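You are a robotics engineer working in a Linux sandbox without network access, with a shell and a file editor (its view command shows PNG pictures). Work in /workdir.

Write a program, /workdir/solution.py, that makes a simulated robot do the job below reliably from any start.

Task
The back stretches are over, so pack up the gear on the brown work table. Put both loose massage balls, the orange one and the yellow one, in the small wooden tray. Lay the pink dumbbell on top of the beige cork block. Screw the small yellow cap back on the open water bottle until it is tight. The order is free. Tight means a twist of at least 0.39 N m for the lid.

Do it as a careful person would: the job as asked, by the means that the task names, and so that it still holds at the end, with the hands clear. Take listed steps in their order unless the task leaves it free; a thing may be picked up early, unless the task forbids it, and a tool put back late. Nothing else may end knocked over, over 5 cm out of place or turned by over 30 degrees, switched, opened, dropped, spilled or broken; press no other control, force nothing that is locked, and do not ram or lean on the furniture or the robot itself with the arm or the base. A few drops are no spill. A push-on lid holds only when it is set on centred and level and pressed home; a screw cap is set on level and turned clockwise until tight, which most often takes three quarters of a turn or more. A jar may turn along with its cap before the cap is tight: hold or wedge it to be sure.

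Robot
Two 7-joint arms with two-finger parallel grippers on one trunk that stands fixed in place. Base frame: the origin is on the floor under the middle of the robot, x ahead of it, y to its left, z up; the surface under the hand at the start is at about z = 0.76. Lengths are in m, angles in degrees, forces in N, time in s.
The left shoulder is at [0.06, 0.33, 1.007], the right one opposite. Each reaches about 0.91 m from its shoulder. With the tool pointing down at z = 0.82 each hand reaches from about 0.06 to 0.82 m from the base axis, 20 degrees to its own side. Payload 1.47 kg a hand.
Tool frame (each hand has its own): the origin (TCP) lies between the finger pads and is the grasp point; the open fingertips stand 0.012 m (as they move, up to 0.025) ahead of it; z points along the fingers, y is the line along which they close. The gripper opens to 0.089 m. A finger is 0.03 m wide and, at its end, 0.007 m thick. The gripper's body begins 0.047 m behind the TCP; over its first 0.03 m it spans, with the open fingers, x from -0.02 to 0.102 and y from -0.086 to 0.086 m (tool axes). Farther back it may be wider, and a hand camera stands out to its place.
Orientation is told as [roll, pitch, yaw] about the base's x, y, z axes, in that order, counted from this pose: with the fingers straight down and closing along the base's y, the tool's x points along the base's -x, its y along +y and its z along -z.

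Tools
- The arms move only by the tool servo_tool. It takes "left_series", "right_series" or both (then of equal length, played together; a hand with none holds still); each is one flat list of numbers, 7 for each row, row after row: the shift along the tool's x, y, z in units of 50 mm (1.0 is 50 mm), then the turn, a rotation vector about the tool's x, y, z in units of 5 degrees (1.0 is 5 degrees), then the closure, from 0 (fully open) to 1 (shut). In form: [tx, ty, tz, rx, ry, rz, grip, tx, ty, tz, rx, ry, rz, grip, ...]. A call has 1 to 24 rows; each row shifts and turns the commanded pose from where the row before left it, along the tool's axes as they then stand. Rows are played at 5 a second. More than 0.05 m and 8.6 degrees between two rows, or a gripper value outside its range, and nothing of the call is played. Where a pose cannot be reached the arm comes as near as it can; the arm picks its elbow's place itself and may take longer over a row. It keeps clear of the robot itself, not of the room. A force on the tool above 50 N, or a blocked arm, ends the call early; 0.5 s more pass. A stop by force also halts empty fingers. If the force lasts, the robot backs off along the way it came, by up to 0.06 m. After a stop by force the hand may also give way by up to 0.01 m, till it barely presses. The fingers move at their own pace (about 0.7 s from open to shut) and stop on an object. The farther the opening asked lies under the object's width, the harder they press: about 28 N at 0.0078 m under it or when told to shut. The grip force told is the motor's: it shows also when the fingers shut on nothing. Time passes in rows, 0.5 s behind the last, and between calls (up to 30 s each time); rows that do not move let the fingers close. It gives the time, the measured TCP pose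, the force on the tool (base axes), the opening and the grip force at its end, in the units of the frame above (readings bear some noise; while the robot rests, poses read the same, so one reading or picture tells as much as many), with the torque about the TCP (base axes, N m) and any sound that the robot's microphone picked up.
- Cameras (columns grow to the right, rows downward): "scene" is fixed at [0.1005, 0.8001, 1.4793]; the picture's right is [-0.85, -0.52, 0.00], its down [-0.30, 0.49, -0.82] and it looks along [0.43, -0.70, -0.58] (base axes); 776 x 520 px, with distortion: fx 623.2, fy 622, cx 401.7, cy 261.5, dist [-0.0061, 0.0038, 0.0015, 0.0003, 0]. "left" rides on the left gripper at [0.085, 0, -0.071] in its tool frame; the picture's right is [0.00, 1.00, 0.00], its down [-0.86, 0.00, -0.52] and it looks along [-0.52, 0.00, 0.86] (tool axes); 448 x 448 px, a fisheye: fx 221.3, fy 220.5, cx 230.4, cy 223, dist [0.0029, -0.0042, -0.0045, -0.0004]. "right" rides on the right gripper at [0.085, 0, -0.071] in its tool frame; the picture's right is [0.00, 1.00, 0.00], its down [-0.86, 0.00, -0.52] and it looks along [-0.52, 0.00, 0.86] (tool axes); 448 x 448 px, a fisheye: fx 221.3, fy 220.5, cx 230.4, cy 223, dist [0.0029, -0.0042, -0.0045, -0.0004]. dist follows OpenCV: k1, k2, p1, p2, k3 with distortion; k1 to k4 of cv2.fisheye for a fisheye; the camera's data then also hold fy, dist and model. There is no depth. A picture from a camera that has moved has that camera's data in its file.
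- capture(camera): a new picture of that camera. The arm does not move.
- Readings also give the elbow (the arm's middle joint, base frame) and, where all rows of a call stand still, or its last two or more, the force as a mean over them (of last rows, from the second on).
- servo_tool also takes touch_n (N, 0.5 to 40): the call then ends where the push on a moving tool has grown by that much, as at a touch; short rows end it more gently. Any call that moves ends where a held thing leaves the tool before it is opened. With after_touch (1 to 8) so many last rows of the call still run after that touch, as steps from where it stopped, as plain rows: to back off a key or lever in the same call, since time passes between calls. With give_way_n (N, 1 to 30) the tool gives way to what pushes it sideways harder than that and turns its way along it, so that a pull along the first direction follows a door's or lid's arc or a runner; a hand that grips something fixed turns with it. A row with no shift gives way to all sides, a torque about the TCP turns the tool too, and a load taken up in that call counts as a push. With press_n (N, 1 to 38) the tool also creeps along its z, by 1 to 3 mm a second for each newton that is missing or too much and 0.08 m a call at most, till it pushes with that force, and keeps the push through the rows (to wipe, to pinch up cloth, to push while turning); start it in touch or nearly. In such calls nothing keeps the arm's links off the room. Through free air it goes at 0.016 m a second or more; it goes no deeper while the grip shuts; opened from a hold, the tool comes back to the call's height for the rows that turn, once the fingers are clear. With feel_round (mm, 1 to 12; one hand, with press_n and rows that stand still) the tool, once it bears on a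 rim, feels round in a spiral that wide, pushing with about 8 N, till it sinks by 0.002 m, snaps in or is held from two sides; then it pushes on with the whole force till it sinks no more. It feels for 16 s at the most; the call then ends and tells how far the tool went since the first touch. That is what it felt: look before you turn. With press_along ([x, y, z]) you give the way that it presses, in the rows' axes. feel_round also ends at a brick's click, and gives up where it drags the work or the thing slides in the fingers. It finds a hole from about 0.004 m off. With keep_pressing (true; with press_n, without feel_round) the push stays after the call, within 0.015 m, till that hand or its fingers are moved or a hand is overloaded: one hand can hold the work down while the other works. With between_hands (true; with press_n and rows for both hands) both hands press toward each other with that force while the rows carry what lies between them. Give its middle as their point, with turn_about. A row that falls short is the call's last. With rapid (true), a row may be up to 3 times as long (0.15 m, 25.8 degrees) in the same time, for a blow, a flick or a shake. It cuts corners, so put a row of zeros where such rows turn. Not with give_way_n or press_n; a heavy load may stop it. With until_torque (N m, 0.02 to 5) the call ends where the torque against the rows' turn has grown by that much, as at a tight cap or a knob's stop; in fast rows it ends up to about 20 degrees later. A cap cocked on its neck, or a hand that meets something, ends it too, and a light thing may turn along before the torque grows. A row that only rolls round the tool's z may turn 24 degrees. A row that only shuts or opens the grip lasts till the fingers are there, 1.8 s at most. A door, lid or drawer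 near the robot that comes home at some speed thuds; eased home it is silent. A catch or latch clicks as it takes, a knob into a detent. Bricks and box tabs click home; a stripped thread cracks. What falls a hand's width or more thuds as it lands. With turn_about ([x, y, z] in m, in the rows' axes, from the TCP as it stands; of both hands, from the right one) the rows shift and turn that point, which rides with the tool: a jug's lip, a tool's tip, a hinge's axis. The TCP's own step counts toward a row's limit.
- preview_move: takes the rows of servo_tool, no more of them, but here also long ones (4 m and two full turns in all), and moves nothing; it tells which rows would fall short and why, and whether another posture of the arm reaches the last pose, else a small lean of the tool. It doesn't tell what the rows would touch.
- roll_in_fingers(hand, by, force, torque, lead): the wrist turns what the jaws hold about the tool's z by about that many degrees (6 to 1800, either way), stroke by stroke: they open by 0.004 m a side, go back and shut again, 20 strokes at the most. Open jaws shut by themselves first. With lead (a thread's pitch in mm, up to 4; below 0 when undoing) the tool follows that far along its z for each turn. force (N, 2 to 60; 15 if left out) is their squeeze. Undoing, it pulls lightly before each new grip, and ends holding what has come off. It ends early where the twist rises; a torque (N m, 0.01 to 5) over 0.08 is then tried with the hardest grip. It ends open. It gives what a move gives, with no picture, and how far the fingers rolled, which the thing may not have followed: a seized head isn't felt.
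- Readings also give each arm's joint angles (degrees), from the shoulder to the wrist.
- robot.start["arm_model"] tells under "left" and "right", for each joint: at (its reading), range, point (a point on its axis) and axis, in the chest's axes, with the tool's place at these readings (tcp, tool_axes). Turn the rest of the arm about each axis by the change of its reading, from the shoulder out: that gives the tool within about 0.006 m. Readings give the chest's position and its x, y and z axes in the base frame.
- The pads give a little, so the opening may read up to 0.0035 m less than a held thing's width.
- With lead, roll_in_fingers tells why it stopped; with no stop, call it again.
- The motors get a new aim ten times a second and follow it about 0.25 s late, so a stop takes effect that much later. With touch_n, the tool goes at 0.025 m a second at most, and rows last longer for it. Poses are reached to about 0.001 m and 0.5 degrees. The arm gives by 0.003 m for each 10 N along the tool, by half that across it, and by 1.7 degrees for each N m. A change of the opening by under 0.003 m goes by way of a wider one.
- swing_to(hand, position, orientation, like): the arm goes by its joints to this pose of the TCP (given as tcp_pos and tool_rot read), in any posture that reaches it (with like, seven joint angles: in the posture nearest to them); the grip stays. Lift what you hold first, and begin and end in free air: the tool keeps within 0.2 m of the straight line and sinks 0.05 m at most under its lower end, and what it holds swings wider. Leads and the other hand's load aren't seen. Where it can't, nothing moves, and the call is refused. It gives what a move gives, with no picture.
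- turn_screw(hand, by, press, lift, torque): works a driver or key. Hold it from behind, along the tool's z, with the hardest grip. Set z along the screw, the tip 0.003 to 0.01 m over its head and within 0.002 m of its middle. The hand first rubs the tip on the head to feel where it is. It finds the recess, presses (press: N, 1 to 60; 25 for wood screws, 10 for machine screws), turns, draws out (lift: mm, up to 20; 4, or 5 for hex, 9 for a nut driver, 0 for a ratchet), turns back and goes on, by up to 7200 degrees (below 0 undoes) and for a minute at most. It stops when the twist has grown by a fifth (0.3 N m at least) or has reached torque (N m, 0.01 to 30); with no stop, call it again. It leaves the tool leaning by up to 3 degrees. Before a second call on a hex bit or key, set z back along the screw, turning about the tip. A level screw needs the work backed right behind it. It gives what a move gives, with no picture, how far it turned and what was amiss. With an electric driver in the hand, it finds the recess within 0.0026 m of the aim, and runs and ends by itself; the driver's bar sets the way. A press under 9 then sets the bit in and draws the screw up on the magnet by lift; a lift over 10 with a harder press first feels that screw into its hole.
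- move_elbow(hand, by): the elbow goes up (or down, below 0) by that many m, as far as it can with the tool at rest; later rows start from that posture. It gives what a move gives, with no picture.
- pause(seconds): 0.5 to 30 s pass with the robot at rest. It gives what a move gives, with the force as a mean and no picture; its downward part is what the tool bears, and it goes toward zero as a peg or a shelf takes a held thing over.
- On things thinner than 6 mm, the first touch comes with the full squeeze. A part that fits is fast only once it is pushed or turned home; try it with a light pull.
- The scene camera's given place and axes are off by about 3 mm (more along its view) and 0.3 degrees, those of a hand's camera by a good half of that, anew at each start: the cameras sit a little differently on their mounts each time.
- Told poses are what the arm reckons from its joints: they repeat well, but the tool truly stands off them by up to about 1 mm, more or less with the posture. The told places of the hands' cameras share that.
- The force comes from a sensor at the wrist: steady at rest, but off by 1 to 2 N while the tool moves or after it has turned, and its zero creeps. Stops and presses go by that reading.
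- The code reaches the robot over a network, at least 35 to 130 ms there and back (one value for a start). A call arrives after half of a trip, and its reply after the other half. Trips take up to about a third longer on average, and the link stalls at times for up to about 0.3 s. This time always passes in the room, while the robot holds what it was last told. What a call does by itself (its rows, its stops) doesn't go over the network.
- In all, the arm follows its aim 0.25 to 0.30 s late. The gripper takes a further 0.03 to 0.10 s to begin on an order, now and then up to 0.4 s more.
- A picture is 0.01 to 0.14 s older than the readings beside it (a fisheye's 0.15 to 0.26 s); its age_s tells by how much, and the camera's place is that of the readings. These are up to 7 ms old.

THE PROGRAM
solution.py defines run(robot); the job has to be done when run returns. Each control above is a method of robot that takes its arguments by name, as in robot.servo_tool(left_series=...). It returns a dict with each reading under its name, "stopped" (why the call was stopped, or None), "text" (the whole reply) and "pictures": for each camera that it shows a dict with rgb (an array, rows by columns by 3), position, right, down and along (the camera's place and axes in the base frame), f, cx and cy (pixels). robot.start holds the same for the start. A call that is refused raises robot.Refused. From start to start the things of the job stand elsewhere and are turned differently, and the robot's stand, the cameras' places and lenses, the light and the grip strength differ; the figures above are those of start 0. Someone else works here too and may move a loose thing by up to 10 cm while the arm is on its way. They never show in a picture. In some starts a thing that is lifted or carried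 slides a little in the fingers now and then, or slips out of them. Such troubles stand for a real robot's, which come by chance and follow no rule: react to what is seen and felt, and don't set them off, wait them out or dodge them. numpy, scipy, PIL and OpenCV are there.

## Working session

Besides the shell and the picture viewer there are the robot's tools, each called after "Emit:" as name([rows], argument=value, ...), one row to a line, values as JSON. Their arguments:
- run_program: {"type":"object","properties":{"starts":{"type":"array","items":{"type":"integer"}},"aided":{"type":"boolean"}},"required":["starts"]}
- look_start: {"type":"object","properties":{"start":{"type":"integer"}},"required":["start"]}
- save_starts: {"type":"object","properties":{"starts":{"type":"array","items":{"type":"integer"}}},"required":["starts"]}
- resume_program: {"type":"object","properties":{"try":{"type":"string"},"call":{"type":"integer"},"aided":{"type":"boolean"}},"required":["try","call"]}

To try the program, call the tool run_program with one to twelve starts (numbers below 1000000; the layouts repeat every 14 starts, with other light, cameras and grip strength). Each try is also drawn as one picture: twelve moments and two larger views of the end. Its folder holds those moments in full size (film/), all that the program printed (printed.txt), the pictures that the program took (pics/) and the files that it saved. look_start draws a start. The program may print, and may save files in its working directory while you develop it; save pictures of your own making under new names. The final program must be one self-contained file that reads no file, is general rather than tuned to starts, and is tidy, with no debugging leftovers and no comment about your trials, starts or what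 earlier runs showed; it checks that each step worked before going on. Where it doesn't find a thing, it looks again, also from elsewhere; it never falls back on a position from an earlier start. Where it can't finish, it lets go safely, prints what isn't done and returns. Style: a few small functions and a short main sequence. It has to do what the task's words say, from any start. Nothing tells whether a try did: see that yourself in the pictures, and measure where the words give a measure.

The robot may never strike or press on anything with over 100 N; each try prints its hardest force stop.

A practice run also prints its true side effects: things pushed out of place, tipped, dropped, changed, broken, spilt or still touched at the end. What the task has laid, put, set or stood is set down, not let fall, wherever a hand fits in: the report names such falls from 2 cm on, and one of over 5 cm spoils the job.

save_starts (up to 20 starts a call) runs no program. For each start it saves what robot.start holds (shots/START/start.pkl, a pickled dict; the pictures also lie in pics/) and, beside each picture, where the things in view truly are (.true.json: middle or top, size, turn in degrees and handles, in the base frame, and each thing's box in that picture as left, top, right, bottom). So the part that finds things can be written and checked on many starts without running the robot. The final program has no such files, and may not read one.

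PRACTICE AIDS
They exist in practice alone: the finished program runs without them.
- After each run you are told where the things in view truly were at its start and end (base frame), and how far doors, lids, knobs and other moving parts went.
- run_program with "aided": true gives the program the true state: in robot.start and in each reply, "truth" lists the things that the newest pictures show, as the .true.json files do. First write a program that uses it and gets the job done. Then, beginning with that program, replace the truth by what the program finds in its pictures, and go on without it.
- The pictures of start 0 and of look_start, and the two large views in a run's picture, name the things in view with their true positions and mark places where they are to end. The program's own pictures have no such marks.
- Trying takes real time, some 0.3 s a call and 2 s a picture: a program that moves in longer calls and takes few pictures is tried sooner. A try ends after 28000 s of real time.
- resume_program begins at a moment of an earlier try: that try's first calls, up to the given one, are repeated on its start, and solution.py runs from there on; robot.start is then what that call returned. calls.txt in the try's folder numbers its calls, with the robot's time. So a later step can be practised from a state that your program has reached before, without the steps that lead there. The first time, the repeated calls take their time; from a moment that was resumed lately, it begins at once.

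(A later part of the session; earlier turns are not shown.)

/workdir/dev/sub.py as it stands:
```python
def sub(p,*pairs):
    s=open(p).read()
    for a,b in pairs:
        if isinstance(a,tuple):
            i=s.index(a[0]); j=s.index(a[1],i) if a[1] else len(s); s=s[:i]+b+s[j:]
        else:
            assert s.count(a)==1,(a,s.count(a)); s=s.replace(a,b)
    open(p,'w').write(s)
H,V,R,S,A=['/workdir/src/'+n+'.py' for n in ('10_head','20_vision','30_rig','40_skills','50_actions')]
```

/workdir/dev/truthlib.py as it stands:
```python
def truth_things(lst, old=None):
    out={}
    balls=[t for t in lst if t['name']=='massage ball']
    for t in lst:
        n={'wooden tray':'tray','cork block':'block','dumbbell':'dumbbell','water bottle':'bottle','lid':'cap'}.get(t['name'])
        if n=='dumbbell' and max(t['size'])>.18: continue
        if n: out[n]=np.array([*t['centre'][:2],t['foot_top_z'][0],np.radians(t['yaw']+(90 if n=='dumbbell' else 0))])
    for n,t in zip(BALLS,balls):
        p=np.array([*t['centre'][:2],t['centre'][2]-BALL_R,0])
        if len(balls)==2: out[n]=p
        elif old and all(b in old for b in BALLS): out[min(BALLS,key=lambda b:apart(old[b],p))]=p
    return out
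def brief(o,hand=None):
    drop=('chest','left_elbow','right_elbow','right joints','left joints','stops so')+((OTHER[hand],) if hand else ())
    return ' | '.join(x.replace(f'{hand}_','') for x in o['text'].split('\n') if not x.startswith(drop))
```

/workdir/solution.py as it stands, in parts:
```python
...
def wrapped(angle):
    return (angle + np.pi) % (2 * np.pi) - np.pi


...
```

```bash
cd /workdir && cat src/40_skills.py src/50_actions.py
```

```text
# ---------------------------------------------------------------- looking

def identify(rig, views):
    """The places of the things that the views show."""
    things = {}
    for name, enough in SEEN.items():
        if name == "bottle" and is_capped(things):
            things[name] = np.r_[things["cap"][:2], TABLE, 0]
        elif not (rig.hold and rig.hold.name == name):
            place, match = find(name, views, things, [rig.things[name]] if name in rig.things else [])
            if match > enough:
                things[name] = place
    for ball in balls_in_tray(things):
        things[ball][2] = TABLE + TRAY_FLOOR
    return things


def survey(rig, views=()):
    """Looks over the table with the free hands, and again from elsewhere as long as a thing is missing."""
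    views = list(views)
    for number in range(1, len(LOOKOUTS)):
        for hand, stop in product(HANDS, (number, 0)):
            if not rig.load(hand):
                with suppress(Trouble):
                    swing(rig, hand, lookout(rig.arms[hand], stop))
                views.append(rig.view(hand))
        views.append(rig.view("scene"))
        things = identify(rig, views)
        if len(things) + bool(rig.hold) == len(SEEN):
            break
    rig.things = things
    if not rig.hold:
        rig.clutter = map_clutter(views, things)


def confirm(rig, name, views):
    """Refines a thing's place from close by; it has to be about where it was expected."""
    expected = rig.things[name]
    place, match = fit(name, views, rig.things | ({rig.hold.name: rig.held_place()} if rig.hold else {}), expected)
    if match * FAMILIAR < SEEN[name] or apart(place, expected) > 0.015 or abs(place[3] - expected[3]) > 8 * DEG:
        raise Trouble(f"the {name} is not where it was")
    rig.things[name] = place
    return place


def is_capped(things):
    return "cap" in things and bool(things["cap"][2] > TABLE + RING_Z[0])


def balls_in_tray(things):
    """How far along the tray each ball in it lies."""
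    spots = {ball: within(things[ball][:3], things["tray"]) for ball in BALLS if {ball, "tray"} <= set(things)}
    return {ball: spot[0] for ball, spot in spots.items() if all(abs(spot) < (BALL_PLAY + 0.02, 0.025, TRAY[2]))}


def room_beside(along):
    """The play that a ball lying so far along the tray leaves for the other one."""
    return BALL_PLAY + abs(along) - 2 * BALL_R


def is_done(rig, name):
    things = rig.things
    if name == "tray":
        return not rig.tray_strokes
    if name not in things or BELONGS[name] not in things:
        return False
    if name == "cap":
        return rig.cap_tight and is_capped(things)
    if name == "dumbbell":
        parts = within(placed([middle for middle, _, _ in SOLIDS[name]], things[name]), things["block"])
        return all(z > BLOCK[2] and abs(x) < BLOCK[0] / 2 - 0.02 and abs(y) < BLOCK[1] / 2 - 0.02 for x, y, z in parts)
    balls = balls_in_tray(things)
    return len(balls) == 2 or room_beside(balls.get(name, 0)) > 0.002


# ---------------------------------------------------------------- choosing grasps and places

def grasp_poses(rig, hand, name, place):
    """Tool poses round a thing, with costs. In the tray the fingers keep to its rim and avoid wedging between its sides."""
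    grip, bearing = GRIPS[name], rig.arms[hand].bearing(place)
    in_tray = name in balls_in_tray(rig.things | {name: place})
    floor = TABLE + TRAY[2] if in_tray else place[2]
    for heading, tilt, lean in product(*map(np.radians, (grip.headings, grip.tilts, grip.leans))):
        heading += place[3]
        axes = aim(heading, tilt, lean)
        position = place[:3] + grip.height * UP - 0.005 * axes[:, 2]
        rise = max(floor + 0.002 + max(lowest(axes, grip.width), lowest(axes, grip.opening)) - position[2], 0)
        upward = UP if name in BALLS else UP - axes[2, 1] * axes[:, 1]
        wedged = in_tray and abs(np.sin(heading - rig.things["tray"][3])) < 0.4
        cost = abs(tilt) + abs(lean) + 60 * rise + 3 * (rise > 0.02) + 2 * wedged + 0.1 * wrapped(heading - bearing) ** 2
        yield position + rise * upward / upward[2], axes, cost


def tray_slots(rig, hand, name):
    """Places for a ball, with costs: the far end of the empty tray, else the room beside the first ball."""
    tray = rig.things["tray"]
    first = [along for ball, along in balls_in_tray(rig.things).items() if ball != name]
    near = np.sign(within(rig.arms[hand].shoulder, tray))
    if first:
        room = room_beside(first[0])
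        slots = [(-np.sign(first[0]) * (BALL_PLAY - room / 3), 0)] if room > 0 else []
    else:
        slots = [(-near[0] * (BALL_PLAY - 0.005 - short), near[1] * short / 2) for short in (0, 0.006, 0.012)]
    return [(np.r_[placed([*slot, TRAY_FLOOR], tray), tray[3]], cost) for cost, slot in enumerate(slots)]


def proper_places(rig, hand, name):
    """Where a thing is to go, with costs. The cap faces the camera of the hand that will hold the bottle."""
    support = rig.things[BELONGS[name]]
    if name == "dumbbell":
        return [(support + [0, 0, BLOCK[2], (way + askew) * DEG], abs(askew) / 8)
                for way, askew in product((0, 180), (0, -12, 12))]
    if name == "cap":
        return [(np.r_[support[:3] + CAP_SEATED * UP, heading_of(clasp.axes) + way], clasp.cost)
                for clasp in bottle_clasps(rig, OTHER[hand])[:1] for way in (0, np.pi)]
    return tray_slots(rig, hand, name)


def spare_places(rig, hand, name):
    """Roomy places on the table that both hands reach, with costs."""
    points = GRID[15:40:3, 45:96:3, 2].reshape(-1, 3)
    return [(np.r_[point[:2], TABLE, rig.arms[hand].bearing(point) + way], 0.2 * rank)
            for rank, point in enumerate(points[np.argsort(-rig.gaps(points, [name]))[:3]]) for way in (0, np.pi)]


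def bottle_clasps(rig, hand):
    """Ways to hold the bottle from the side, best first, that leave the other hand room to turn over it."""
    arm, other, bottle = rig.arms[hand], rig.arms[OTHER[hand]], rig.things["bottle"]
    turning, _ = other.posture(np.tile(bottle[:3] + (CAP_HOME + 0.025) * UP, (13, 1)),
                               np.array([aim(heading, 0) for heading in ROUND[::2]]))
    middles, radii = other.spheres(turning, GRIPS["cap"].opening)
    setting = dict(without=["bottle", "cap"], other=(np.vstack(middles), np.tile(radii, len(turning))))
    poses = []
    for askew, tilt in product(np.radians(range(-75, 76, 15)), (88 * DEG, 92 * DEG)):
        axes = aim(arm.bearing(bottle) + arm.side * askew, tilt)
        poses.append((bottle[:3] + CLASP_Z * UP - 0.005 * axes[:, 2], axes, abs(askew - 25 * DEG)))
    clasps = [clasp for seed in product((-0.7, 0, 0.7), (-2.4, -1.4, 0, 1.4, 2.4))
              for clasp in rank_poses(rig, hand, poses, WIDE, seed, **setting)]
    return sorted(clasps, key=lambda clasp: clasp.cost + 0.05 * abs(clasp.outside - lookout(arm)).sum())


def hold_of(name, hand, position, axes, place):
    """What a hand holds that shuts on a thing in this pose; the round cap is counted as facing the hand's way."""
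    load = [(*(placed(middle, place) - position) @ axes, rounding + np.linalg.norm(half[1:]))
            for middle, half, rounding in SOLIDS[name]]
    return Hold(name, hand, position, axes, np.r_[place[:3], heading_of(axes)] if name == "cap" else place, load)


def rank_goals(rig, hold, places):
    """The best tool poses that set the held thing on one of the places."""
    poses = []
    for place, cost in places:
        if hold.name in BALLS:
            poses += [(*pose, cost + more) for *pose, more in grasp_poses(rig, hold.hand, hold.name, place)]
        else:
            position, axes = follow(hold.position, hold.axes, hold.place, place)
            position[2] = max(position[2], TABLE + 0.002 + lowest(axes, GRIPS[hold.name].width))
            poses.append((position, axes, cost))
    without = [hold.name, "tray"] + ["bottle"] * (hold.name == "cap") + ["block"] * (hold.name == "dumbbell")
    return rank_poses(rig, hold.hand, poses, GRIPS[hold.name].width + RELEASE, without=without)[:3]


def likeness_to_failed(rig, position, axes):
    """How nearly a tool pose repeats grasps that have failed."""
    return sum(np.prod((axes * failed.axes).sum(axis=0)[1:]) ** 8
               for failed in rig.failed_grasps if apart(position, failed.position) < 0.02)


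def choose_grasp(rig, name, destination):
    """The best grasp, by either hand, from which the thing can also be carried to the destination; or None."""
    place, options = rig.things[name], []
    for hand in HANDS:
        poses = [(position, axes, cost + 4 * likeness_to_failed(rig, position, axes))
                 for position, axes, cost in grasp_poses(rig, hand, name, place)]
        places, goals = destination(rig, hand, name), None
        for grasp in rank_poses(rig, hand, poses, GRIPS[name].opening, without=[name])[:12]:
            hold = hold_of(name, hand, grasp.position, grasp.axes, place)
            if goals is None or name not in BALLS:
                goals = rank_goals(rig, hold, places)
            if goals:
                options.append((grasp.cost + goals[0].cost, grasp, hold, goals))
    best, best_cost = None, np.inf
    for least_cost, grasp, hold, goals in sorted(options, key=lambda option: option[0]):
        if least_cost < best_cost - 0.5:
            cost = grasp.cost + plan_carry(rig, hold, grasp.posture, goals)[0]
            if cost < best_cost:
                best, best_cost = grasp, cost
    return best


# ---------------------------------------------------------------- picking and placing

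def pick_up(rig, name):
    grasp = choose_grasp(rig, name, proper_places) or choose_grasp(rig, name, spare_places)
    if not grasp:
        raise Trouble(f"no hand can get at the {name}")
    hand, grip, expected = grasp.hand, GRIPS[name], rig.things[name]
    rig.failed_grasps.append(grasp)
    rig.grip(hand, grip.opening)
    swing(rig, hand, grasp.outside)
    for back in (HOVER / 2, 0):
        position, axes = follow(grasp.position, grasp.axes, expected, confirm(rig, name, [rig.view(hand)]))
        rig.move(hand, (position + back * way_out(axes), axes), touch_n=TOUCH)
    if abs(rig.grip(hand, 0) - grip.width) > 0.006:
        raise Trouble(f"the {hand} hand missed the {name}")
    rig.failed_grasps.pop()
    rig.hold = hold_of(name, hand, *rig.pose(hand), rig.things.pop(name))


def check_hold(rig):
    if rig.hold and rig.opening(rig.hold.hand) < 0.008:
        name, rig.hold = rig.hold.name, None
        raise Trouble(f"the {name} slipped out of the fingers")


def route_to(rig, destination):
    """Poses that bring the held thing to LIFT above its destination, or None."""
    goals = rank_goals(rig, rig.hold, destination(rig, rig.hold.hand, rig.hold.name))
    return plan_carry(rig, rig.hold, rig.joints(rig.hold.hand), goals)[1] if goals else None


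def set_down(rig, above, axes, floor):
    """Lowers the held thing from above its place until it bears, and lets go."""
    name, hand = rig.hold.name, rig.hold.hand
    rig.move(hand, (above, axes))
    below = above + (floor - 0.02 - rig.held_place()[2]) * UP
    touched = rig.feel(hand, (below, axes), touch_n=TOUCH + 6 * (name == "dumbbell"))
    check_hold(rig)
    place = rig.held_place()
    if not touched or place[2] > floor + 0.025:
        rig.move(hand, (above, axes))
        raise Trouble(f"the {name} does not come to rest where it should")
    if name in BALLS:
        rig.move(hand, (rig.pose(hand)[0] + 0.0012 * UP, axes))  # or the opening fingers would drag the tray's rim
    rig.things[name], rig.hold = np.r_[place[:2], floor, place[3]], None
    withdraw(rig, hand, name, *[BELONGS[name]] * (floor > TABLE))


def withdraw(rig, hand, *touched):
    """Frees a hand, has it look whether the things that it touched stay put, and takes it to its resting place."""
    position, axes = rig.pose(hand)
    if rig.closure[hand] == 1:
        rig.grip(hand, WIDE if is_level(axes) else rig.opening(hand) + RELEASE)
    if rig.clearance(hand, rig.joints(hand), rig.opening(hand))[0] < 0.02:
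        rig.feel(hand, (position + HOVER * way_out(axes), axes), pace=0.02)
    views = [rig.view(hand)] if touched else []
    for name in touched:
        confirm(rig, name, views)
    swing(rig, hand, lookout(rig.arms[hand]))


def put_away(rig, route):
    """Takes the held ball or dumbbell to the tray or block, with a last look at that on arriving."""
    hand, support = rig.hold.hand, BELONGS[rig.hold.name]
    expected = rig.things[support]
    rig.move(hand, *route[:-1])
    above, axes = follow(*route[-1], expected, confirm(rig, support, [rig.view(hand)]))
    set_down(rig, above, axes, TABLE + (TRAY_FLOOR if support == "tray" else BLOCK[2]))


def lay_aside(rig):
    """Sets the held thing on a free part of the table, or else down right where it is."""
    position, axes = rig.pose(rig.hold.hand)
    route = route_to(rig, spare_places)
    if route:
        rig.move(rig.hold.hand, *route)
    else:
        rig.move(rig.hold.hand, (position + (TABLE + LIFT - rig.held_place()[2]) * UP, axes), touch_n=TOUCH)
    set_down(rig, *rig.pose(rig.hold.hand), TABLE)


# ---------------------------------------------------------------- the tray

def slide_tray(rig, hand, wall, way):
    """Slides the tray by a stroke, with shut fingertips on the inside (way 1) or outside (way -1) of one wall."""
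    expected = rig.things["tray"]
    to_wall = abs(wall @ turn(expected[3] * UP)) @ TRAY / 2
    tip = expected[:3] + (to_wall - 0.01 - 0.023 * way) * wall + (0.02 + 0.003 * way) * UP
    slants = {tilt: aim(rig.arms[hand].bearing(tip), tilt) for tilt in np.radians([30, 36, 42, 48, 54])}
    poses = [(tip - fingertip(0) * axes[:, 2], axes, tilt) for tilt, axes in slants.items()]
    stroke = way * STROKE * wall
    hooks = [hook for hook in rank_poses(rig, hand, poses, 0.0, without=["tray"])
             if rig.arms[hand].solve(hook.posture, hook.position + stroke, hook.axes[None], 8)[1][0]]
    if not hooks:
        raise Trouble("the tray is out of reach")
    rig.grip(hand, 0.002)
    swing(rig, hand, hooks[0].outside)
    position, axes = follow(hooks[0].position, hooks[0].axes, expected, confirm(rig, "tray", [rig.view(hand)]))
    rig.move(hand, (position + 0.02 * UP, axes), (position, axes), touch_n=TOUCH)
    rig.tray_strokes = rig.tray_strokes + [(hand, wall)] if way > 0 else rig.tray_strokes[:-1]
    for name in ["tray", *balls_in_tray(rig.things)]:
        rig.things[name] = rig.things[name] + [*stroke, 0]
    rig.move(hand, (position + stroke, axes), touch_n=3 * TOUCH)
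    rig.move(hand, (position + 0.85 * stroke + 0.02 * UP, axes))
    withdraw(rig, hand, "tray")


def bring_tray_in_reach(rig, name):
    """Draws the tray nearer, where the table is free, as long as the ball's place in it is hard to reach."""
    for _ in range(MOST_STROKES + 1):
        reaches = [(apart(rig.arms[hand].shoulder, slot), hand)
                   for hand in HANDS for slot, _ in tray_slots(rig, hand, name)[:1]]
        if not reaches:
            break
        (reach, hand), tray = min(reaches), rig.things["tray"]
        walls = np.vstack([way * turn(tray[3] * UP).T[:2] for way in (1, -1)])
        wall = walls[np.argmax(walls @ (rig.arms[hand].shoulder - tray[:3]))]
        swept = placed(np.mgrid[-0.5:0.5:9j, -0.5:0.5:5j, 1:2].T * TRAY, tray) + STROKE * wall
        free = rig.gaps(swept, ["tray", *balls_in_tray(rig.things)]).min() > 0.005
        if reach > EASY_REACH and free and len(rig.tray_strokes) < MOST_STROKES:
            slide_tray(rig, hand, wall, 1)
        elif reach < FULL_REACH:
            return
    raise Trouble(f"the tray has no room within reach for the {name}")


# ---------------------------------------------------------------- the cap

def clasp_bottle(rig, hand, look):
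    """Takes hold of the bottle's body so that it cannot turn or tip."""
    clasps, expected = bottle_clasps(rig, hand), rig.things["bottle"]
    if not clasps:
        raise Trouble(f"the {hand} hand cannot get round the bottle")
    rig.grip(hand, WIDE)
    swing(rig, hand, clasps[0].outside)
    place = confirm(rig, "bottle", [rig.view(camera, mask_robot=False) for camera in HANDS]) if look else expected
    rig.move(hand, follow(clasps[0].position, clasps[0].axes, expected, place), pace=0.01)
    rig.grip(hand, 2 * BOTTLE_R + 0.006)
    if abs(rig.grip(hand, 0) - 2 * BOTTLE_R) > 0.01:
        raise Trouble(f"the {hand} hand missed the bottle")


def gap_under_cap(rig, holder, step=0.0002):
    """The gap between the neck ring and the cap, as the hand that holds the bottle sees it."""
    view, bottle = rig.view(holder), rig.things["bottle"][:3]
    front = bottle + CAP_R * unit((view.position - bottle) * [1, 1, 0])
    strip = front + np.mgrid[-0.006:0.006:0.001, 0.185:0.24:step].T @ [view.across(front)[0], UP]
    yellow = np.flatnonzero(view.sample(view.likeness("cap"), strip).mean(axis=1) > 0.5)
    return step * (np.ptp(yellow) + 1 - len(yellow)) if step * len(yellow) > CAP_H else np.inf


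def seat_cap(rig):
    """Lowers the held cap over the neck; if it stops on the rim, feels round for the way in and aims anew."""
    hand = rig.hold.hand
    for _ in range(4):
        views, (above, axes) = [rig.view(hand, mask_robot=False)], rig.pose(hand)
        cap = fit("cap", views, {}, rig.held_place())[0]
        seated = above + (confirm(rig, "bottle", views) - cap)[:3] + CAP_SEATED * UP
        rig.feel(hand, (seated + 0.02 * UP, axes), (seated - 0.008 * UP, axes), pace=0.003, touch_n=TOUCH)
        for search in ({}, {"feel_round": 6}):
            check_hold(rig)
            rig.play(hand, np.zeros((5, 6)), press_n=6, press_along=(-UP @ axes).tolist(), **search)
            gap = gap_under_cap(rig, OTHER[hand])
            if gap < GAP_SEATED:
                return
        if np.isfinite(gap):
            rig.hold = hold_of("cap", hand, *rig.pose(hand), np.r_[rig.held_place()[:2], TABLE + RING_Z[1] + gap, 0])
        rig.move(hand, (above, axes), pace=0.01)
    raise Trouble("the cap does not go over the neck")


def tighten_cap(rig):
    """Lets the seated cap settle, takes it upright and turns it until the twist is reached and it is seen home."""
    hand = rig.hold.hand
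    rig.things["cap"], rig.hold = np.r_[rig.held_place()[:2], TABLE + CAP_HOME, 0], None
    rig.grip(hand, 2 * CAP_R + 0.014)
    position = rig.things["cap"][:3] + (fingertip(2 * CAP_R) + 0.005) * UP
    rig.move(hand, (position, aim(heading_of(rig.pose(hand)[1]), 0)))
    for _ in range(3):
        reply = rig.call("roll_in_fingers", hand=hand, by=360, force=20, torque=TWIST, lead=3)
        if "rose to the torque" in reply["text"]:
            break
    else:
        raise Trouble("the cap does not get tight")
    withdraw(rig, hand)
    if gap_under_cap(rig, OTHER[hand]) > GAP_HOME:
        raise Trouble("the cap is stuck before it is home")
    rig.cap_tight = True


def screw_on_cap(rig, route):
    hand = rig.hold.hand
    rig.move(hand, *route)
    confirm(rig, "bottle", [rig.view(hand, mask_robot=False)])
    clasp_bottle(rig, OTHER[hand], look=True)
    seat_cap(rig)
    tighten_cap(rig)
    withdraw(rig, OTHER[hand])


def take_cap_off(rig):
    """Undoes a cap that went on badly, so that it can be seated anew."""
    hand = rig.hold.hand
    rig.things["cap"], rig.hold = rig.hold.place, None
    clasp_bottle(rig, OTHER[hand], look=False)
    rig.call("roll_in_fingers", hand=hand, by=-720, force=20, torque=2 * TWIST, lead=-3)
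    if abs(rig.opening(hand) - 2 * CAP_R) > 0.004:
        raise Trouble("the cap does not come off again")
    position, axes = rig.pose(hand)
    rig.hold = hold_of("cap", hand, position, axes, rig.things.pop("cap"))
    rig.move(hand, (position + LIFT * UP, axes), touch_n=2 * TOUCH)
    withdraw(rig, OTHER[hand])


# ---------------------------------------------------------------- the job

def work_on(rig, name):
    """Brings a thing where it belongs, or else to where it can be taken up better."""
    for needed in [BELONGS.get(name, name)] + [name] * (not rig.hold):
        if needed not in rig.things:
            raise Trouble(f"the {needed} is not to be seen")
    if name == "tray":
        slide_tray(rig, *rig.tray_strokes[-1], -1)
        return
    if not rig.hold:
        if name in BALLS:
            bring_tray_in_reach(rig, name)
        pick_up(rig, name)
        if is_capped({name: rig.hold.place}):
            take_cap_off(rig)
    route = route_to(rig, proper_places)
    if not route:
        lay_aside(rig)
    elif name == "cap":
        screw_on_cap(rig, route)
    else:
        put_away(rig, route)


def recover(rig, trouble):
    """Notes whether a thing is still held, takes the empty hands out of the way and looks over the table."""
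    print(f"Looking again, since {trouble}.")
    rig.call("pause", seconds=1)
    with suppress(Trouble):
        check_hold(rig)
    close_views = [rig.view(hand) for hand in HANDS]
    for hand in sorted(HANDS, key=lambda hand: is_level(rig.pose(hand)[1])):
        if not rig.load(hand):
            with suppress(Trouble):
                withdraw(rig, hand)
    survey(rig, close_views)


def see_to(rig, name):
    """Tries a few times to finish one thing, and ends with empty hands."""
    for attempt in range(TRIES + 2):
        try:
            if attempt < TRIES and not is_done(rig, name):
                work_on(rig, name)
            elif rig.hold:
                lay_aside(rig)
        except Trouble as trouble:
            recover(rig, trouble)


def run(robot):
    rig = Rig(robot)
    survey(rig, [rig.view(hand) for hand in HANDS])
    for _ in range(ROUNDS):
        for name in JOBS:
            see_to(rig, name)
        survey(rig)
        undone = [f"the {name} is not {state}" for name, state in JOBS.items() if not is_done(rig, name)]
        if not undone:
            break
    print(f"Not done: {'; '.join(undone)}." if undone else "The gear is packed up.")
```

```bash
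cd /workdir && cat > /tmp/e.py <<'EOF'
exec(open('dev/sub.py').read())
sub(S,('''    """Tool poses round a thing, with costs. In the tray the fingers keep to its rim and avoid wedging between its sides."""''',
'''    """Tool poses round a thing, with costs. In the tray the fingers stay over its rim and avoid wedging in it."""'''),
('''        cost = abs(tilt) + abs(lean) + 60 * rise + 3 * (rise > 0.02) + 2 * wedged + 0.1 * wrapped(heading - bearing) ** 2
        yield position + rise * upward / upward[2], axes, cost''',
'''        awkward = abs(tilt) + abs(lean) + 0.1 * wrapped(heading - bearing) ** 2
        yield position + rise * upward / upward[2], axes, awkward + 60 * rise + 3 * (rise > 0.02) + 2 * wedged'''))
EOF
python3 /tmp/e.py && awk 'length>120{print FILENAME": "FNR}' src/*.py; sh dev/mk.sh; cat dev/mk.sh; cat dev/dbg.py; tail -5 solution.py
```

```text
cd /workdir; cat src/*.py dev/truthlib.py dev/dbg.py $1 > solution.py
import signal; signal.alarm(1500)
import pickle,sys,time as _time; _f=open("log.txt","w",buffering=1); _print=print
def log(*a): _f.write(" ".join(map(str,a))+"\n")
def print(*a): log('PRINT',*a); _print(*a)
np.set_printoptions(suppress=True,linewidth=200,precision=4)
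_call=Rig.call; TRUTH={}; _R=[]
def call(self,control,**k):
    _R[:]=[self]
    try: o=_call(self,control,**k)
    except Trouble as t: log('REFUSED',control,k,t); raise
    self.n=getattr(self,'n',0)+1
    if control=='capture':
        TRUTH.update(truth_things(o.get('truth',[]),TRUTH))
        pickle.dump({**self.readings,'things':dict(self.things),'loads':{h:self.load(h) for h in HANDS},'T':dict(TRUTH),'hold':tuple(self.hold or ())},open(f'p{self.n:03d}.pkl','wb')); log(self.n,'capture',k['camera'])
    elif control!='pause':
        hand=k.get('hand') or ('left' if 'left_series' in k else 'right' if 'right_series' in k else None)
        log(self.n,control,hand,{a:b for a,b in k.items() if np.isscalar(b) and a!='hand'},len(k.get(f'{hand}_series',[]))//7,brief(o,hand))
    if control=='swing_to': log('DEV',round(abs(np.subtract(k['like'],o[hand+'_joint angles'])).max(),1),np.round(k['like']))
    return o
Rig.call=call
def err(n,p):
    if n not in TRUTH: return ''
    d=p-TRUTH[n]; return f'err {np.round(d[:3]*1000,1)} {np.degrees((d[3]+np.pi/2)%np.pi-np.pi/2)*(n in OBLONG):.1f}'
_find=find
def find(name,*a,**k):
    global _q; _q=1; p,m=_find(name,*a,**k); _q=0; log('  FIND',name,p,round(float(m),2),err(name,p)); return p,m
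_fit=fit; _q=0
def fit(name,*a,**k):
    p,m=_fit(name,*a,**k)
    if not _q: log('  FIT',name,p,round(float(m),2),err(name,p))
    return p,m
_gap=gap_under_cap
def gap_under_cap(*a):
    g=_gap(*a); log('GAP',round(g*1000,1),(TRUTH['cap']-TRUTH['bottle'])[:3]*1000 if 'cap' in TRUTH and 'bottle' in TRUTH else ''); return g
_mc=map_clutter
def map_clutter(*a):
    c=_mc(*a); np.save(f'c{_R[0].n:03d}.npy',np.float16(c)); return c
def gap_under_cap(*a):
    g=_gap(*a); log('GAP',round(g*1000,1),(TRUTH['cap']-TRUTH['bottle'])[:3]*1000 if 'cap' in TRUTH and 'bottle' in TRUTH else ''); return g
_mc=map_clutter
def map_clutter(*a):
    c=_mc(*a); np.save(f'c{_R[0].n:03d}.npy',np.float16(c)); return c
```

Emit:
run_program(starts=[196,210,224,207,221,235,200,205], aided=true)

```text
start 196: the program ran to its end; ended at 620 s after 437 calls; force stops 0; side effects: none; picture: runs/029_start196/film.png
truly, at the start (base frame, m): massage ball middle [0.437, 0.127, 0.791], turned 27.0 degrees; wooden tray middle [0.89, -0.028, 0.774], turned -89.0 degrees; massage ball middle [0.869, -0.224, 0.791], turned 93.0 degrees; dumbbell middle [0.701, 0.261, 0.785], turned 45.0 degrees; cork block middle [0.508, 0.328, 0.798], turned 95.0 degrees; water bottle middle [0.55, 0.086, 0.866], turned -107.0 degrees
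truly, at the end (base frame, m): massage ball middle [0.437, 0.127, 0.791], turned 27.0 degrees; wooden tray middle [0.89, -0.028, 0.774], turned -89.0 degrees; massage ball middle [0.869, -0.224, 0.791], turned 93.0 degrees; dumbbell middle [0.511, 0.33, 0.861], turned 6.0 degrees; cork block middle [0.508, 0.328, 0.798], turned 95.0 degrees; water bottle middle [0.551, 0.086, 0.866], turned -107.0 degrees; timer dial middle [0.453, -0.378, 0.843], turned to 0.0 degrees (shut 0.0, open 240.0); timer start button middle [0.383, -0.378, 0.83], slid to -0.0 (shut 0.0, open 0.002); hold timer middle [0.42, -0.38, 0.795], turned 180.0 degrees; massager power button middle [0.48, -0.53, 0.821], slid to -0.0 (shut 0.0, open 0.002); right massage head middle [0.413, -0.575, 0.832], turned to 0.0 degrees (shut 0.0, open 360.0); lid middle [0.551, 0.086, 0.97], turned -57.0 degrees; left massage head middle [0.541, -0.575, 0.832], turned to -0.0 degrees (shut 0.0, open 360.0); back massager middle [0.48, -0.57, 0.79], turned 180.0 degrees
truly, parts that move: timer dial turns from 0 (shut) to 240 (open) degrees: 0 at the start, 0 to 0 on the way, 0 at the end; timer start button slides from 0 (shut) to 2 (open) mm: -0 at the start, -0 to -0 on the way, -0 at the end; massager power button slides from 0 (shut) to 2 (open) mm: -0 at the start, -0 to -0 on the way, -0 at the end; right massage head turns from 0 (shut) to 360 (open) degrees: 0 at the start, 0 to 0 on the way, 0 at the end; left massage head turns from 0 (shut) to 360 (open) degrees: -0 at the start, -0 to -0 on the way, -0 at the end
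Looking again, since the tray is out of reach.
Looking again, since the tray is out of reach.
Looking again, since the tray is out of reach.
Looking again, since the tray is out of reach.
Looking again, since the tray is out of reach.
Looking again, since the tray is out of reach.
Looking again, since the tray is out of reach.
Looking again, since the tray is out of reach.
Looking again, since the tray is out of reach.
Looking again, since the tray is out of reach.
Looking again, since the tray is out of reach.
Looking again, since the tray is out of reach.
Looking again, since the tray is out of reach.
Looking again, since the tray is out of reach.
Looking again, since the tray is out of reach.
Looking again, since the tray is out of reach.
Not done: the orange ball is not in the tray; the yellow ball is not in the tray.

start 210: the program ran to its end; ended at 675 s after 464 calls; force stops 0; side effects: none; picture: runs/029_start210/film.png
truly, at the start (base frame, m): massage ball middle [0.437, 0.127, 0.791], turned 27.0 degrees; wooden tray middle [0.89, -0.028, 0.774], turned -89.0 degrees; massage ball middle [0.869, -0.224, 0.791], turned 93.0 degrees; dumbbell middle [0.701, 0.261, 0.785], turned 45.0 degrees; cork block middle [0.508, 0.328, 0.798], turned 95.0 degrees; water bottle middle [0.55, 0.086, 0.866], turned -107.0 degrees; lid middle [0.52, -0.17, 0.766], turned -90.0 degrees; timer dial middle [0.453, -0.378, 0.843], turned to 0.0 degrees (shut 0.0, open 240.0); timer start button middle [0.383, -0.378, 0.83], slid to -0.0 (shut 0.0, open 0.002); hold timer middle [0.42, -0.38, 0.795], turned -180.0 degrees
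truly, at the end (base frame, m): massage ball middle [0.437, 0.127, 0.791], turned 27.0 degrees; wooden tray middle [0.89, -0.028, 0.774], turned -89.0 degrees; massage ball middle [0.869, -0.224, 0.791], turned 93.0 degrees; dumbbell middle [0.509, 0.33, 0.861], turned 6.0 degrees; cork block middle [0.508, 0.328, 0.798], turned 95.0 degrees; water bottle middle [0.551, 0.087, 0.866], turned -107.0 degrees; timer dial middle [0.453, -0.378, 0.843], turned to 0.0 degrees (shut 0.0, open 240.0); timer start button middle [0.383, -0.378, 0.83], slid to -0.0 (shut 0.0, open 0.002); hold timer middle [0.42, -0.38, 0.795], turned -180.0 degrees; massager power button middle [0.48, -0.53, 0.821], slid to -0.0 (shut 0.0, open 0.002); right massage head middle [0.413, -0.575, 0.832], turned to 0.0 degrees (shut 0.0, open 360.0); lid middle [0.551, 0.087, 0.97], turned -65.0 degrees; left massage head middle [0.541, -0.575, 0.832], turned to -0.0 degrees (shut 0.0, open 360.0); back massager middle [0.48, -0.57, 0.79], turned 180.0 degrees
truly, parts that move: timer dial turns from 0 (shut) to 240 (open) degrees: 0 at the start, 0 to 0 on the way, 0 at the end; timer start button slides from 0 (shut) to 2 (open) mm: -0 at the start, -0 to -0 on the way, -0 at the end; massager power button slides from 0 (shut) to 2 (open) mm: -0 at the start, -0 to -0 on the way, -0 at the end; right massage head turns from 0 (shut) to 360 (open) degrees: 0 at the start, 0 to 0 on the way, 0 at the end; left massage head turns from 0 (shut) to 360 (open) degrees: -0 at the start, -0 to -0 on the way, -0 at the end
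Looking again, since the tray is out of reach.
Looking again, since the tray is out of reach.
Looking again, since the tray is out of reach.
Looking again, since the tray is out of reach.
Looking again, since the tray is out of reach.
Looking again, since the tray is out of reach.
Looking again, since the tray is out of reach.
Looking again, since the tray is out of reach.
Looking again, since the dumbbell is not where it was.
Looking again, since the tray is out of reach.
Looking again, since the tray is out of reach.
Looking again, since the tray is out of reach.
Looking again, since the tray is out of reach.
Looking again, since the tray is out of reach.
Looking again, since the tray is out of reach.
Looking again, since the tray is out of reach.
Looking again, since the tray is out of reach.
Not done: the orange ball is not in the tray; the yellow ball is not in the tray.

start 224: the program ran to its end; ended at 656 s after 442 calls; force stops 0; side effects: none; picture: runs/029_start224/film.png
truly, at the start (base frame, m): massage ball middle [0.437, 0.127, 0.791], turned 27.0 degrees; wooden tray middle [0.89, -0.028, 0.774], turned -89.0 degrees; massage ball middle [0.869, -0.224, 0.791], turned 93.0 degrees; dumbbell middle [0.701, 0.261, 0.785], turned 45.0 degrees; cork block middle [0.508, 0.328, 0.798], turned 95.0 degrees; water bottle middle [0.55, 0.086, 0.866], turned -107.0 degrees; lid middle [0.52, -0.17, 0.766], turned -90.0 degrees; timer dial middle [0.453, -0.378, 0.843], turned to 0.0 degrees (shut 0.0, open 240.0); timer start button middle [0.383, -0.378, 0.83], slid to -0.0 (shut 0.0, open 0.002)
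truly, at the end (base frame, m): massage ball middle [0.437, 0.127, 0.791], turned 27.0 degrees; wooden tray middle [0.89, -0.028, 0.774], turned -89.0 degrees; massage ball middle [0.869, -0.224, 0.791], turned 93.0 degrees; dumbbell middle [0.513, 0.331, 0.861], turned 5.0 degrees; cork block middle [0.508, 0.328, 0.798], turned 95.0 degrees; water bottle middle [0.55, 0.085, 0.866], turned -106.0 degrees; timer dial middle [0.453, -0.378, 0.843], turned to 0.0 degrees (shut 0.0, open 240.0); timer start button middle [0.383, -0.378, 0.83], slid to -0.0 (shut 0.0, open 0.002); hold timer middle [0.42, -0.38, 0.795], turned 180.0 degrees; massager power button middle [0.48, -0.53, 0.821], slid to -0.0 (shut 0.0, open 0.002); right massage head middle [0.413, -0.575, 0.832], turned to 0.0 degrees (shut 0.0, open 360.0); lid middle [0.55, 0.085, 0.97], turned -57.0 degrees; left massage head middle [0.541, -0.575, 0.832], turned to -0.0 degrees (shut 0.0, open 360.0); back massager middle [0.48, -0.57, 0.79], turned 180.0 degrees
truly, parts that move: timer dial turns from 0 (shut) to 240 (open) degrees: 0 at the start, 0 to 0 on the way, 0 at the end; timer start button slides from 0 (shut) to 2 (open) mm: -0 at the start, -0 to -0 on the way, -0 at the end; left massage head turns from 0 (shut) to 360 (open) degrees: -0 at the start, -0 to -0 on the way, -0 at the end; massager power button slides from 0 (shut) to 2 (open) mm: -0 at the start, -0 to -0 on the way, -0 at the end; right massage head turns from 0 (shut) to 360 (open) degrees: 0 at the start, 0 to 0 on the way, 0 at the end
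Looking again, since the tray is out of reach.
Looking again, since the tray is out of reach.
Looking again, since the tray is out of reach.
Looking again, since the tray is out of reach.
Looking again, since the tray is out of reach.
Looking again, since the tray is out of reach.
Looking again, since the tray is out of reach.
Looking again, since the tray is out of reach.
Looking again, since the tray is out of reach.
Looking again, since the tray is out of reach.
Looking again, since the tray is out of reach.
Looking again, since the tray is out of reach.
Looking again, since the tray is out of reach.
Looking again, since the tray is out of reach.
Looking again, since the tray is out of reach.
Looking again, since the tray is out of reach.
Not done: the orange ball is not in the tray; the yellow ball is not in the tray.

start 207: the program ran to its end; ended at 511 s after 310 calls; force stops 0; side effects: none; picture: runs/029_start207/film.png
truly, at the start (base frame, m): massage ball middle [0.517, -0.077, 0.791], turned -166.0 degrees; wooden tray middle [0.898, -0.049, 0.774], turned 161.0 degrees; massage ball middle [0.495, -0.291, 0.791], turned -96.0 degrees; dumbbell middle [0.684, -0.073, 0.785], turned -127.0 degrees; cork block middle [0.523, 0.098, 0.798], turned 169.0 degrees; water bottle middle [0.591, -0.341, 0.866], turned 46.0 degrees; timer dial middle [0.453, -0.428, 0.843], turned to 0.0 degrees (shut 0.0, open 240.0); timer start button middle [0.383, -0.428, 0.83], slid to -0.0 (shut 0.0, open 0.002); hold timer middle [0.42, -0.43, 0.795], turned 180.0 degrees; lid middle [0.52, -0.22, 0.766], turned -90.0 degrees; massager power button middle [0.48, -0.58, 0.821], slid to -0.0 (shut 0.0, open 0.002)
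truly, at the end (base frame, m): massage ball middle [0.942, -0.07, 0.797], turned 127.0 degrees; wooden tray middle [0.909, -0.058, 0.774], turned 158.0 degrees; massage ball middle [0.872, -0.042, 0.797], turned 166.0 degrees; dumbbell middle [0.523, 0.102, 0.861], turned -101.0 degrees; cork block middle [0.523, 0.098, 0.798], turned 169.0 degrees; water bottle middle [0.592, -0.34, 0.866], turned 52.0 degrees; lid middle [0.592, -0.34, 0.97], turned -106.0 degrees; timer dial middle [0.453, -0.428, 0.843], turned to 0.0 degrees (shut 0.0, open 240.0); timer start button middle [0.383, -0.428, 0.83], slid to -0.0 (shut 0.0, open 0.002); hold timer middle [0.42, -0.43, 0.795], turned 180.0 degrees; massager power button middle [0.48, -0.58, 0.821], slid to -0.0 (shut 0.0, open 0.002); right massage head middle [0.413, -0.625, 0.832], turned to 0.0 degrees (shut 0.0, open 360.0); left massage head middle [0.541, -0.625, 0.832], turned to -0.0 degrees (shut 0.0, open 360.0); back massager middle [0.48, -0.62, 0.79], turned 180.0 degrees
truly, parts that move: timer dial turns from 0 (shut) to 240 (open) degrees: 0 at the start, 0 to 0 on the way, 0 at the end; timer start button slides from 0 (shut) to 2 (open) mm: -0 at the start, -0 to -0 on the way, -0 at the end; massager power button slides from 0 (shut) to 2 (open) mm: -0 at the start, -0 to -0 on the way, -0 at the end; left massage head turns from 0 (shut) to 360 (open) degrees: -0 at the start, -0 to -0 on the way, -0 at the end; right massage head turns from 0 (shut) to 360 (open) degrees: 0 at the start, 0 to 0 on the way, 0 at the end
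Looking again, since the right hand did not arrive: stopped in row 3 (right hand): the force on the tool changed by as much as was asked; the commanded pose now lies on the row's line, as far along as the tool got.
Looking again, since the right hand did not arrive: stopped in row 3 (right hand): the force on the tool changed by as much as was asked; the commanded pose now lies on the row's line, as far along as the tool got.
Looking again, since the right hand did not arrive: stopped in row 3 (right hand): the force on the tool changed by as much as was asked; the commanded pose now lies on the row's line, as far along as the tool got.
Looking again, since the right hand did not arrive: stopped in row 3 (right hand): the force on the tool changed by as much as was asked; the commanded pose now lies on the row's line, as far along as the tool got.
The gear is packed up.

start 221: the program ran to its end; ended at 581 s after 353 calls; force stops 0; side effects: none; picture: runs/029_start221/film.png
truly, at the start (base frame, m): massage ball middle [0.517, -0.077, 0.791], turned -166.0 degrees; wooden tray middle [0.898, -0.049, 0.774], turned 161.0 degrees; massage ball middle [0.495, -0.291, 0.791], turned -96.0 degrees; dumbbell middle [0.684, -0.073, 0.785], turned -127.0 degrees; cork block middle [0.523, 0.098, 0.798], turned 169.0 degrees; water bottle middle [0.591, -0.341, 0.866], turned 46.0 degrees; timer start button middle [0.383, -0.428, 0.83], slid to -0.0 (shut 0.0, open 0.002); timer dial middle [0.453, -0.428, 0.843], turned to 0.0 degrees (shut 0.0, open 240.0); hold timer middle [0.42, -0.43, 0.795], turned 180.0 degrees
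truly, at the end (base frame, m): massage ball middle [0.929, -0.134, 0.797], turned 123.0 degrees; wooden tray middle [0.903, -0.121, 0.774], turned 154.0 degrees; massage ball middle [0.867, -0.103, 0.797], turned -105.0 degrees; dumbbell middle [0.52, 0.1, 0.861], turned -100.0 degrees; cork block middle [0.523, 0.1, 0.798], turned 170.0 degrees; water bottle middle [0.59, -0.342, 0.866], turned 47.0 degrees; lid middle [0.59, -0.342, 0.97], turned 87.0 degrees; timer dial middle [0.453, -0.428, 0.843], turned to 0.0 degrees (shut 0.0, open 240.0); timer start button middle [0.383, -0.428, 0.83], slid to -0.0 (shut 0.0, open 0.002); hold timer middle [0.42, -0.43, 0.795], turned 180.0 degrees; massager power button middle [0.48, -0.58, 0.821], slid to -0.0 (shut 0.0, open 0.002); right massage head middle [0.413, -0.625, 0.832], turned to 0.0 degrees (shut 0.0, open 360.0); left massage head middle [0.541, -0.625, 0.832], turned to -0.0 degrees (shut 0.0, open 360.0); back massager middle [0.48, -0.62, 0.79], turned 180.0 degrees
truly, parts that move: timer start button slides from 0 (shut) to 2 (open) mm: -0 at the start, -0 to -0 on the way, -0 at the end; timer dial turns from 0 (shut) to 240 (open) degrees: 0 at the start, 0 to 0 on the way, 0 at the end; left massage head turns from 0 (shut) to 360 (open) degrees: -0 at the start, -0 to -0 on the way, -0 at the end; massager power button slides from 0 (shut) to 2 (open) mm: -0 at the start, -0 to -0 on the way, -0 at the end; right massage head turns from 0 (shut) to 360 (open) degrees: 0 at the start, 0 to 0 on the way, 0 at the end
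Looking again, since the right hand did not arrive: stopped in row 3 (right hand): the force on the tool changed by as much as was asked; the commanded pose now lies on the row's line, as far along as the tool got.
Looking again, since the right hand did not arrive: stopped in row 3 (right hand): the force on the tool changed by as much as was asked; the commanded pose now lies on the row's line, as far along as the tool got.
Looking again, since the right hand did not arrive: stopped in row 3 (right hand): the force on the tool changed by as much as was asked; the commanded pose now lies on the row's line, as far along as the tool got.
Looking again, since the right hand did not arrive: stopped in row 3 (right hand): the force on the tool changed by as much as was asked; the commanded pose now lies on the row's line, as far along as the tool got.
Looking again, since the right hand did not arrive: stopped in row 3 (right hand): the force on the tool changed by as much as was asked; the commanded pose now lies on the row's line, as far along as the tool got.
Looking again, since the right hand did not arrive: stopped in row 11 (right hand): the held thing left the tool; the commanded pose is now the measured one.
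The gear is packed up.

start 235: the program ran to its end; ended at 526 s after 362 calls; force stops 0; side effects: none; picture: runs/029_start235/film.png
truly, at the start (base frame, m): massage ball middle [0.517, -0.077, 0.791], turned -166.0 degrees; wooden tray middle [0.898, -0.049, 0.774], turned 161.0 degrees; massage ball middle [0.495, -0.291, 0.791], turned -96.0 degrees; dumbbell middle [0.684, -0.073, 0.785], turned -127.0 degrees; cork block middle [0.523, 0.098, 0.798], turned 169.0 degrees; water bottle middle [0.591, -0.341, 0.866], turned 46.0 degrees; timer start button middle [0.383, -0.428, 0.83], slid to -0.0 (shut 0.0, open 0.002); lid middle [0.52, -0.22, 0.766], turned -90.0 degrees; timer dial middle [0.453, -0.428, 0.843], turned to 0.0 degrees (shut 0.0, open 240.0)
truly, at the end (base frame, m): massage ball middle [0.845, -0.058, 0.797], turned -172.0 degrees; wooden tray middle [0.808, -0.047, 0.774], turned 163.0 degrees; massage ball middle [0.772, -0.036, 0.797], turned 169.0 degrees; dumbbell middle [0.516, 0.102, 0.861], turned -103.0 degrees; cork block middle [0.523, 0.098, 0.798], turned 169.0 degrees; water bottle middle [0.591, -0.341, 0.866], turned 48.0 degrees; lid middle [0.591, -0.341, 0.97], turned 94.0 degrees; timer dial middle [0.453, -0.428, 0.843], turned to 0.0 degrees (shut 0.0, open 240.0); timer start button middle [0.383, -0.428, 0.83], slid to -0.0 (shut 0.0, open 0.002); hold timer middle [0.42, -0.43, 0.795], turned -180.0 degrees; massager power button middle [0.48, -0.58, 0.821], slid to -0.0 (shut 0.0, open 0.002); right massage head middle [0.413, -0.625, 0.832], turned to 0.0 degrees (shut 0.0, open 360.0); left massage head middle [0.541, -0.625, 0.832], turned to -0.0 degrees (shut 0.0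, open 360.0); back massager middle [0.48, -0.62, 0.79], turned 180.0 degrees
truly, parts that move: timer start button slides from 0 (shut) to 2 (open) mm: -0 at the start, -0 to -0 on the way, -0 at the end; timer dial turns from 0 (shut) to 240 (open) degrees: 0 at the start, 0 to 0 on the way, 0 at the end; massager power button slides from 0 (shut) to 2 (open) mm: -0 at the start, -0 to -0 on the way, -0 at the end; right massage head turns from 0 (shut) to 360 (open) degrees: 0 at the start, 0 to 0 on the way, 0 at the end; left massage head turns from 0 (shut) to 360 (open) degrees: -0 at the start, -0 to -0 on the way, -0 at the end
Looking again, since the tray is not where it was.
Looking again, since the tray is out of reach.
Looking again, since the right hand did not arrive: stopped in row 3 (right hand): the force on the tool changed by as much as was asked; the commanded pose now lies on the row's line, as far along as the tool got.
Looking again, since the tray is out of reach.
Looking again, since the right hand did not arrive: stopped in row 3 (right hand): the force on the tool changed by as much as was asked; the commanded pose now lies on the row's line, as far along as the tool got.
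Looking again, since the tray is out of reach.
Looking again, since the tray is out of reach.
Looking again, since the tray is out of reach.
Looking again, since the tray is out of reach.
Not done: the tray is not back in its place.

start 200: the program ran to its end; ended at 227 s after 133 calls; force stops 0; side effects: none; picture: runs/029_start200/film.png
truly, at the start (base frame, m): massage ball middle [0.622, 0.002, 0.791], turned -136.0 degrees; wooden tray middle [0.818, -0.148, 0.774], turned -158.0 degrees; massage ball middle [0.764, -0.329, 0.791], turned 136.0 degrees; dumbbell middle [0.704, 0.256, 0.785], turned -3.0 degrees; cork block middle [0.454, 0.239, 0.798], turned 38.0 degrees; water bottle middle [0.378, 0.02, 0.866], turned -143.0 degrees; timer start button middle [0.383, -0.428, 0.83], slid to -0.0 (shut 0.0, open 0.002); timer dial middle [0.453, -0.428, 0.843], turned to 0.0 degrees (shut 0.0, open 240.0); lid middle [0.52, -0.22, 0.766], turned -90.0 degrees; hold timer middle [0.42, -0.43, 0.795], turned 180.0 degrees
truly, at the end (base frame, m): massage ball middle [0.85, -0.136, 0.797], turned -103.0 degrees; wooden tray middle [0.819, -0.152, 0.774], turned -158.0 degrees; massage ball middle [0.781, -0.165, 0.797], turned -171.0 degrees; dumbbell middle [0.456, 0.241, 0.861], turned -52.0 degrees; cork block middle [0.454, 0.239, 0.798], turned 38.0 degrees; water bottle middle [0.378, 0.021, 0.866], turned -142.0 degrees; timer dial middle [0.453, -0.428, 0.843], turned to 0.0 degrees (shut 0.0, open 240.0); timer start button middle [0.383, -0.428, 0.83], slid to -0.0 (shut 0.0, open 0.002); hold timer middle [0.42, -0.43, 0.795], turned 180.0 degrees; massager power button middle [0.48, -0.58, 0.821], slid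 to -0.0 (shut 0.0, open 0.002); right massage head middle [0.413, -0.625, 0.832], turned to 0.0 degrees (shut 0.0, open 360.0); left massage head middle [0.541, -0.625, 0.832], turned to -0.0 degrees (shut 0.0, open 360.0); lid middle [0.378, 0.021, 0.97], turned -10.0 degrees; back massager middle [0.48, -0.62, 0.79], turned 180.0 degrees
truly, parts that move: timer start button slides from 0 (shut) to 2 (open) mm: -0 at the start, -0 to -0 on the way, -0 at the end; timer dial turns from 0 (shut) to 240 (open) degrees: 0 at the start, 0 to 0 on the way, 0 at the end; right massage head turns from 0 (shut) to 360 (open) degrees: 0 at the start, 0 to 0 on the way, 0 at the end; left massage head turns from 0 (shut) to 360 (open) degrees: -0 at the start, -0 to -0 on the way, -0 at the end; massager power button slides from 0 (shut) to 2 (open) mm: -0 at the start, -0 to -0 on the way, -0 at the end
The gear is packed up.

start 205: the program ran to its end; ended at 232 s after 133 calls; force stops 0; side effects: none; picture: runs/029_start205/film.png
truly, at the start (base frame, m): massage ball middle [0.438, 0.016, 0.791], turned 27.0 degrees; wooden tray middle [0.853, -0.168, 0.774], turned 164.0 degrees; massage ball middle [0.695, -0.024, 0.791], turned -105.0 degrees; dumbbell middle [0.616, 0.121, 0.785], turned -15.0 degrees; cork block middle [0.394, 0.304, 0.798], turned 96.0 degrees; water bottle middle [0.451, -0.16, 0.866], turned 99.0 degrees; timer start button middle [0.383, -0.378, 0.83], slid to -0.0 (shut 0.0, open 0.002); timer dial middle [0.453, -0.378, 0.843], turned to 0.0 degrees (shut 0.0, open 240.0); lid middle [0.52, -0.17, 0.766], turned -90.0 degrees; hold timer middle [0.42, -0.38, 0.795], turned 180.0 degrees
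truly, at the end (base frame, m): massage ball middle [0.889, -0.179, 0.797], turned -19.0 degrees; wooden tray middle [0.855, -0.172, 0.774], turned 163.0 degrees; massage ball middle [0.817, -0.161, 0.797], turned -167.0 degrees; dumbbell middle [0.395, 0.306, 0.861], turned 6.0 degrees; cork block middle [0.394, 0.304, 0.798], turned 96.0 degrees; water bottle middle [0.451, -0.16, 0.866], turned 99.0 degrees; lid middle [0.451, -0.16, 0.97], turned -95.0 degrees; timer dial middle [0.453, -0.378, 0.843], turned to 0.0 degrees (shut 0.0, open 240.0); timer start button middle [0.383, -0.378, 0.83], slid to -0.0 (shut 0.0, open 0.002); hold timer middle [0.42, -0.38, 0.795], turned 180.0 degrees; massager power button middle [0.48, -0.53, 0.821], slid to -0.0 (shut 0.0, open 0.002); right massage head middle [0.413, -0.575, 0.832], turned to 0.0 degrees (shut 0.0, open 360.0); left massage head middle [0.541, -0.575, 0.832], turned to -0.0 degrees (shut 0.0, open 360.0); back massager middle [0.48, -0.57, 0.79], turned 180.0 degrees
truly, parts that move: timer start button slides from 0 (shut) to 2 (open) mm: -0 at the start, -0 to -0 on the way, -0 at the end; timer dial turns from 0 (shut) to 240 (open) degrees: 0 at the start, 0 to 0 on the way, 0 at the end; massager power button slides from 0 (shut) to 2 (open) mm: -0 at the start, -0 to -0 on the way, -0 at the end; right massage head turns from 0 (shut) to 360 (open) degrees: 0 at the start, 0 to 0 on the way, 0 at the end; left massage head turns from 0 (shut) to 360 (open) degrees: -0 at the start, -0 to -0 on the way, -0 at the end
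The gear is packed up.
```

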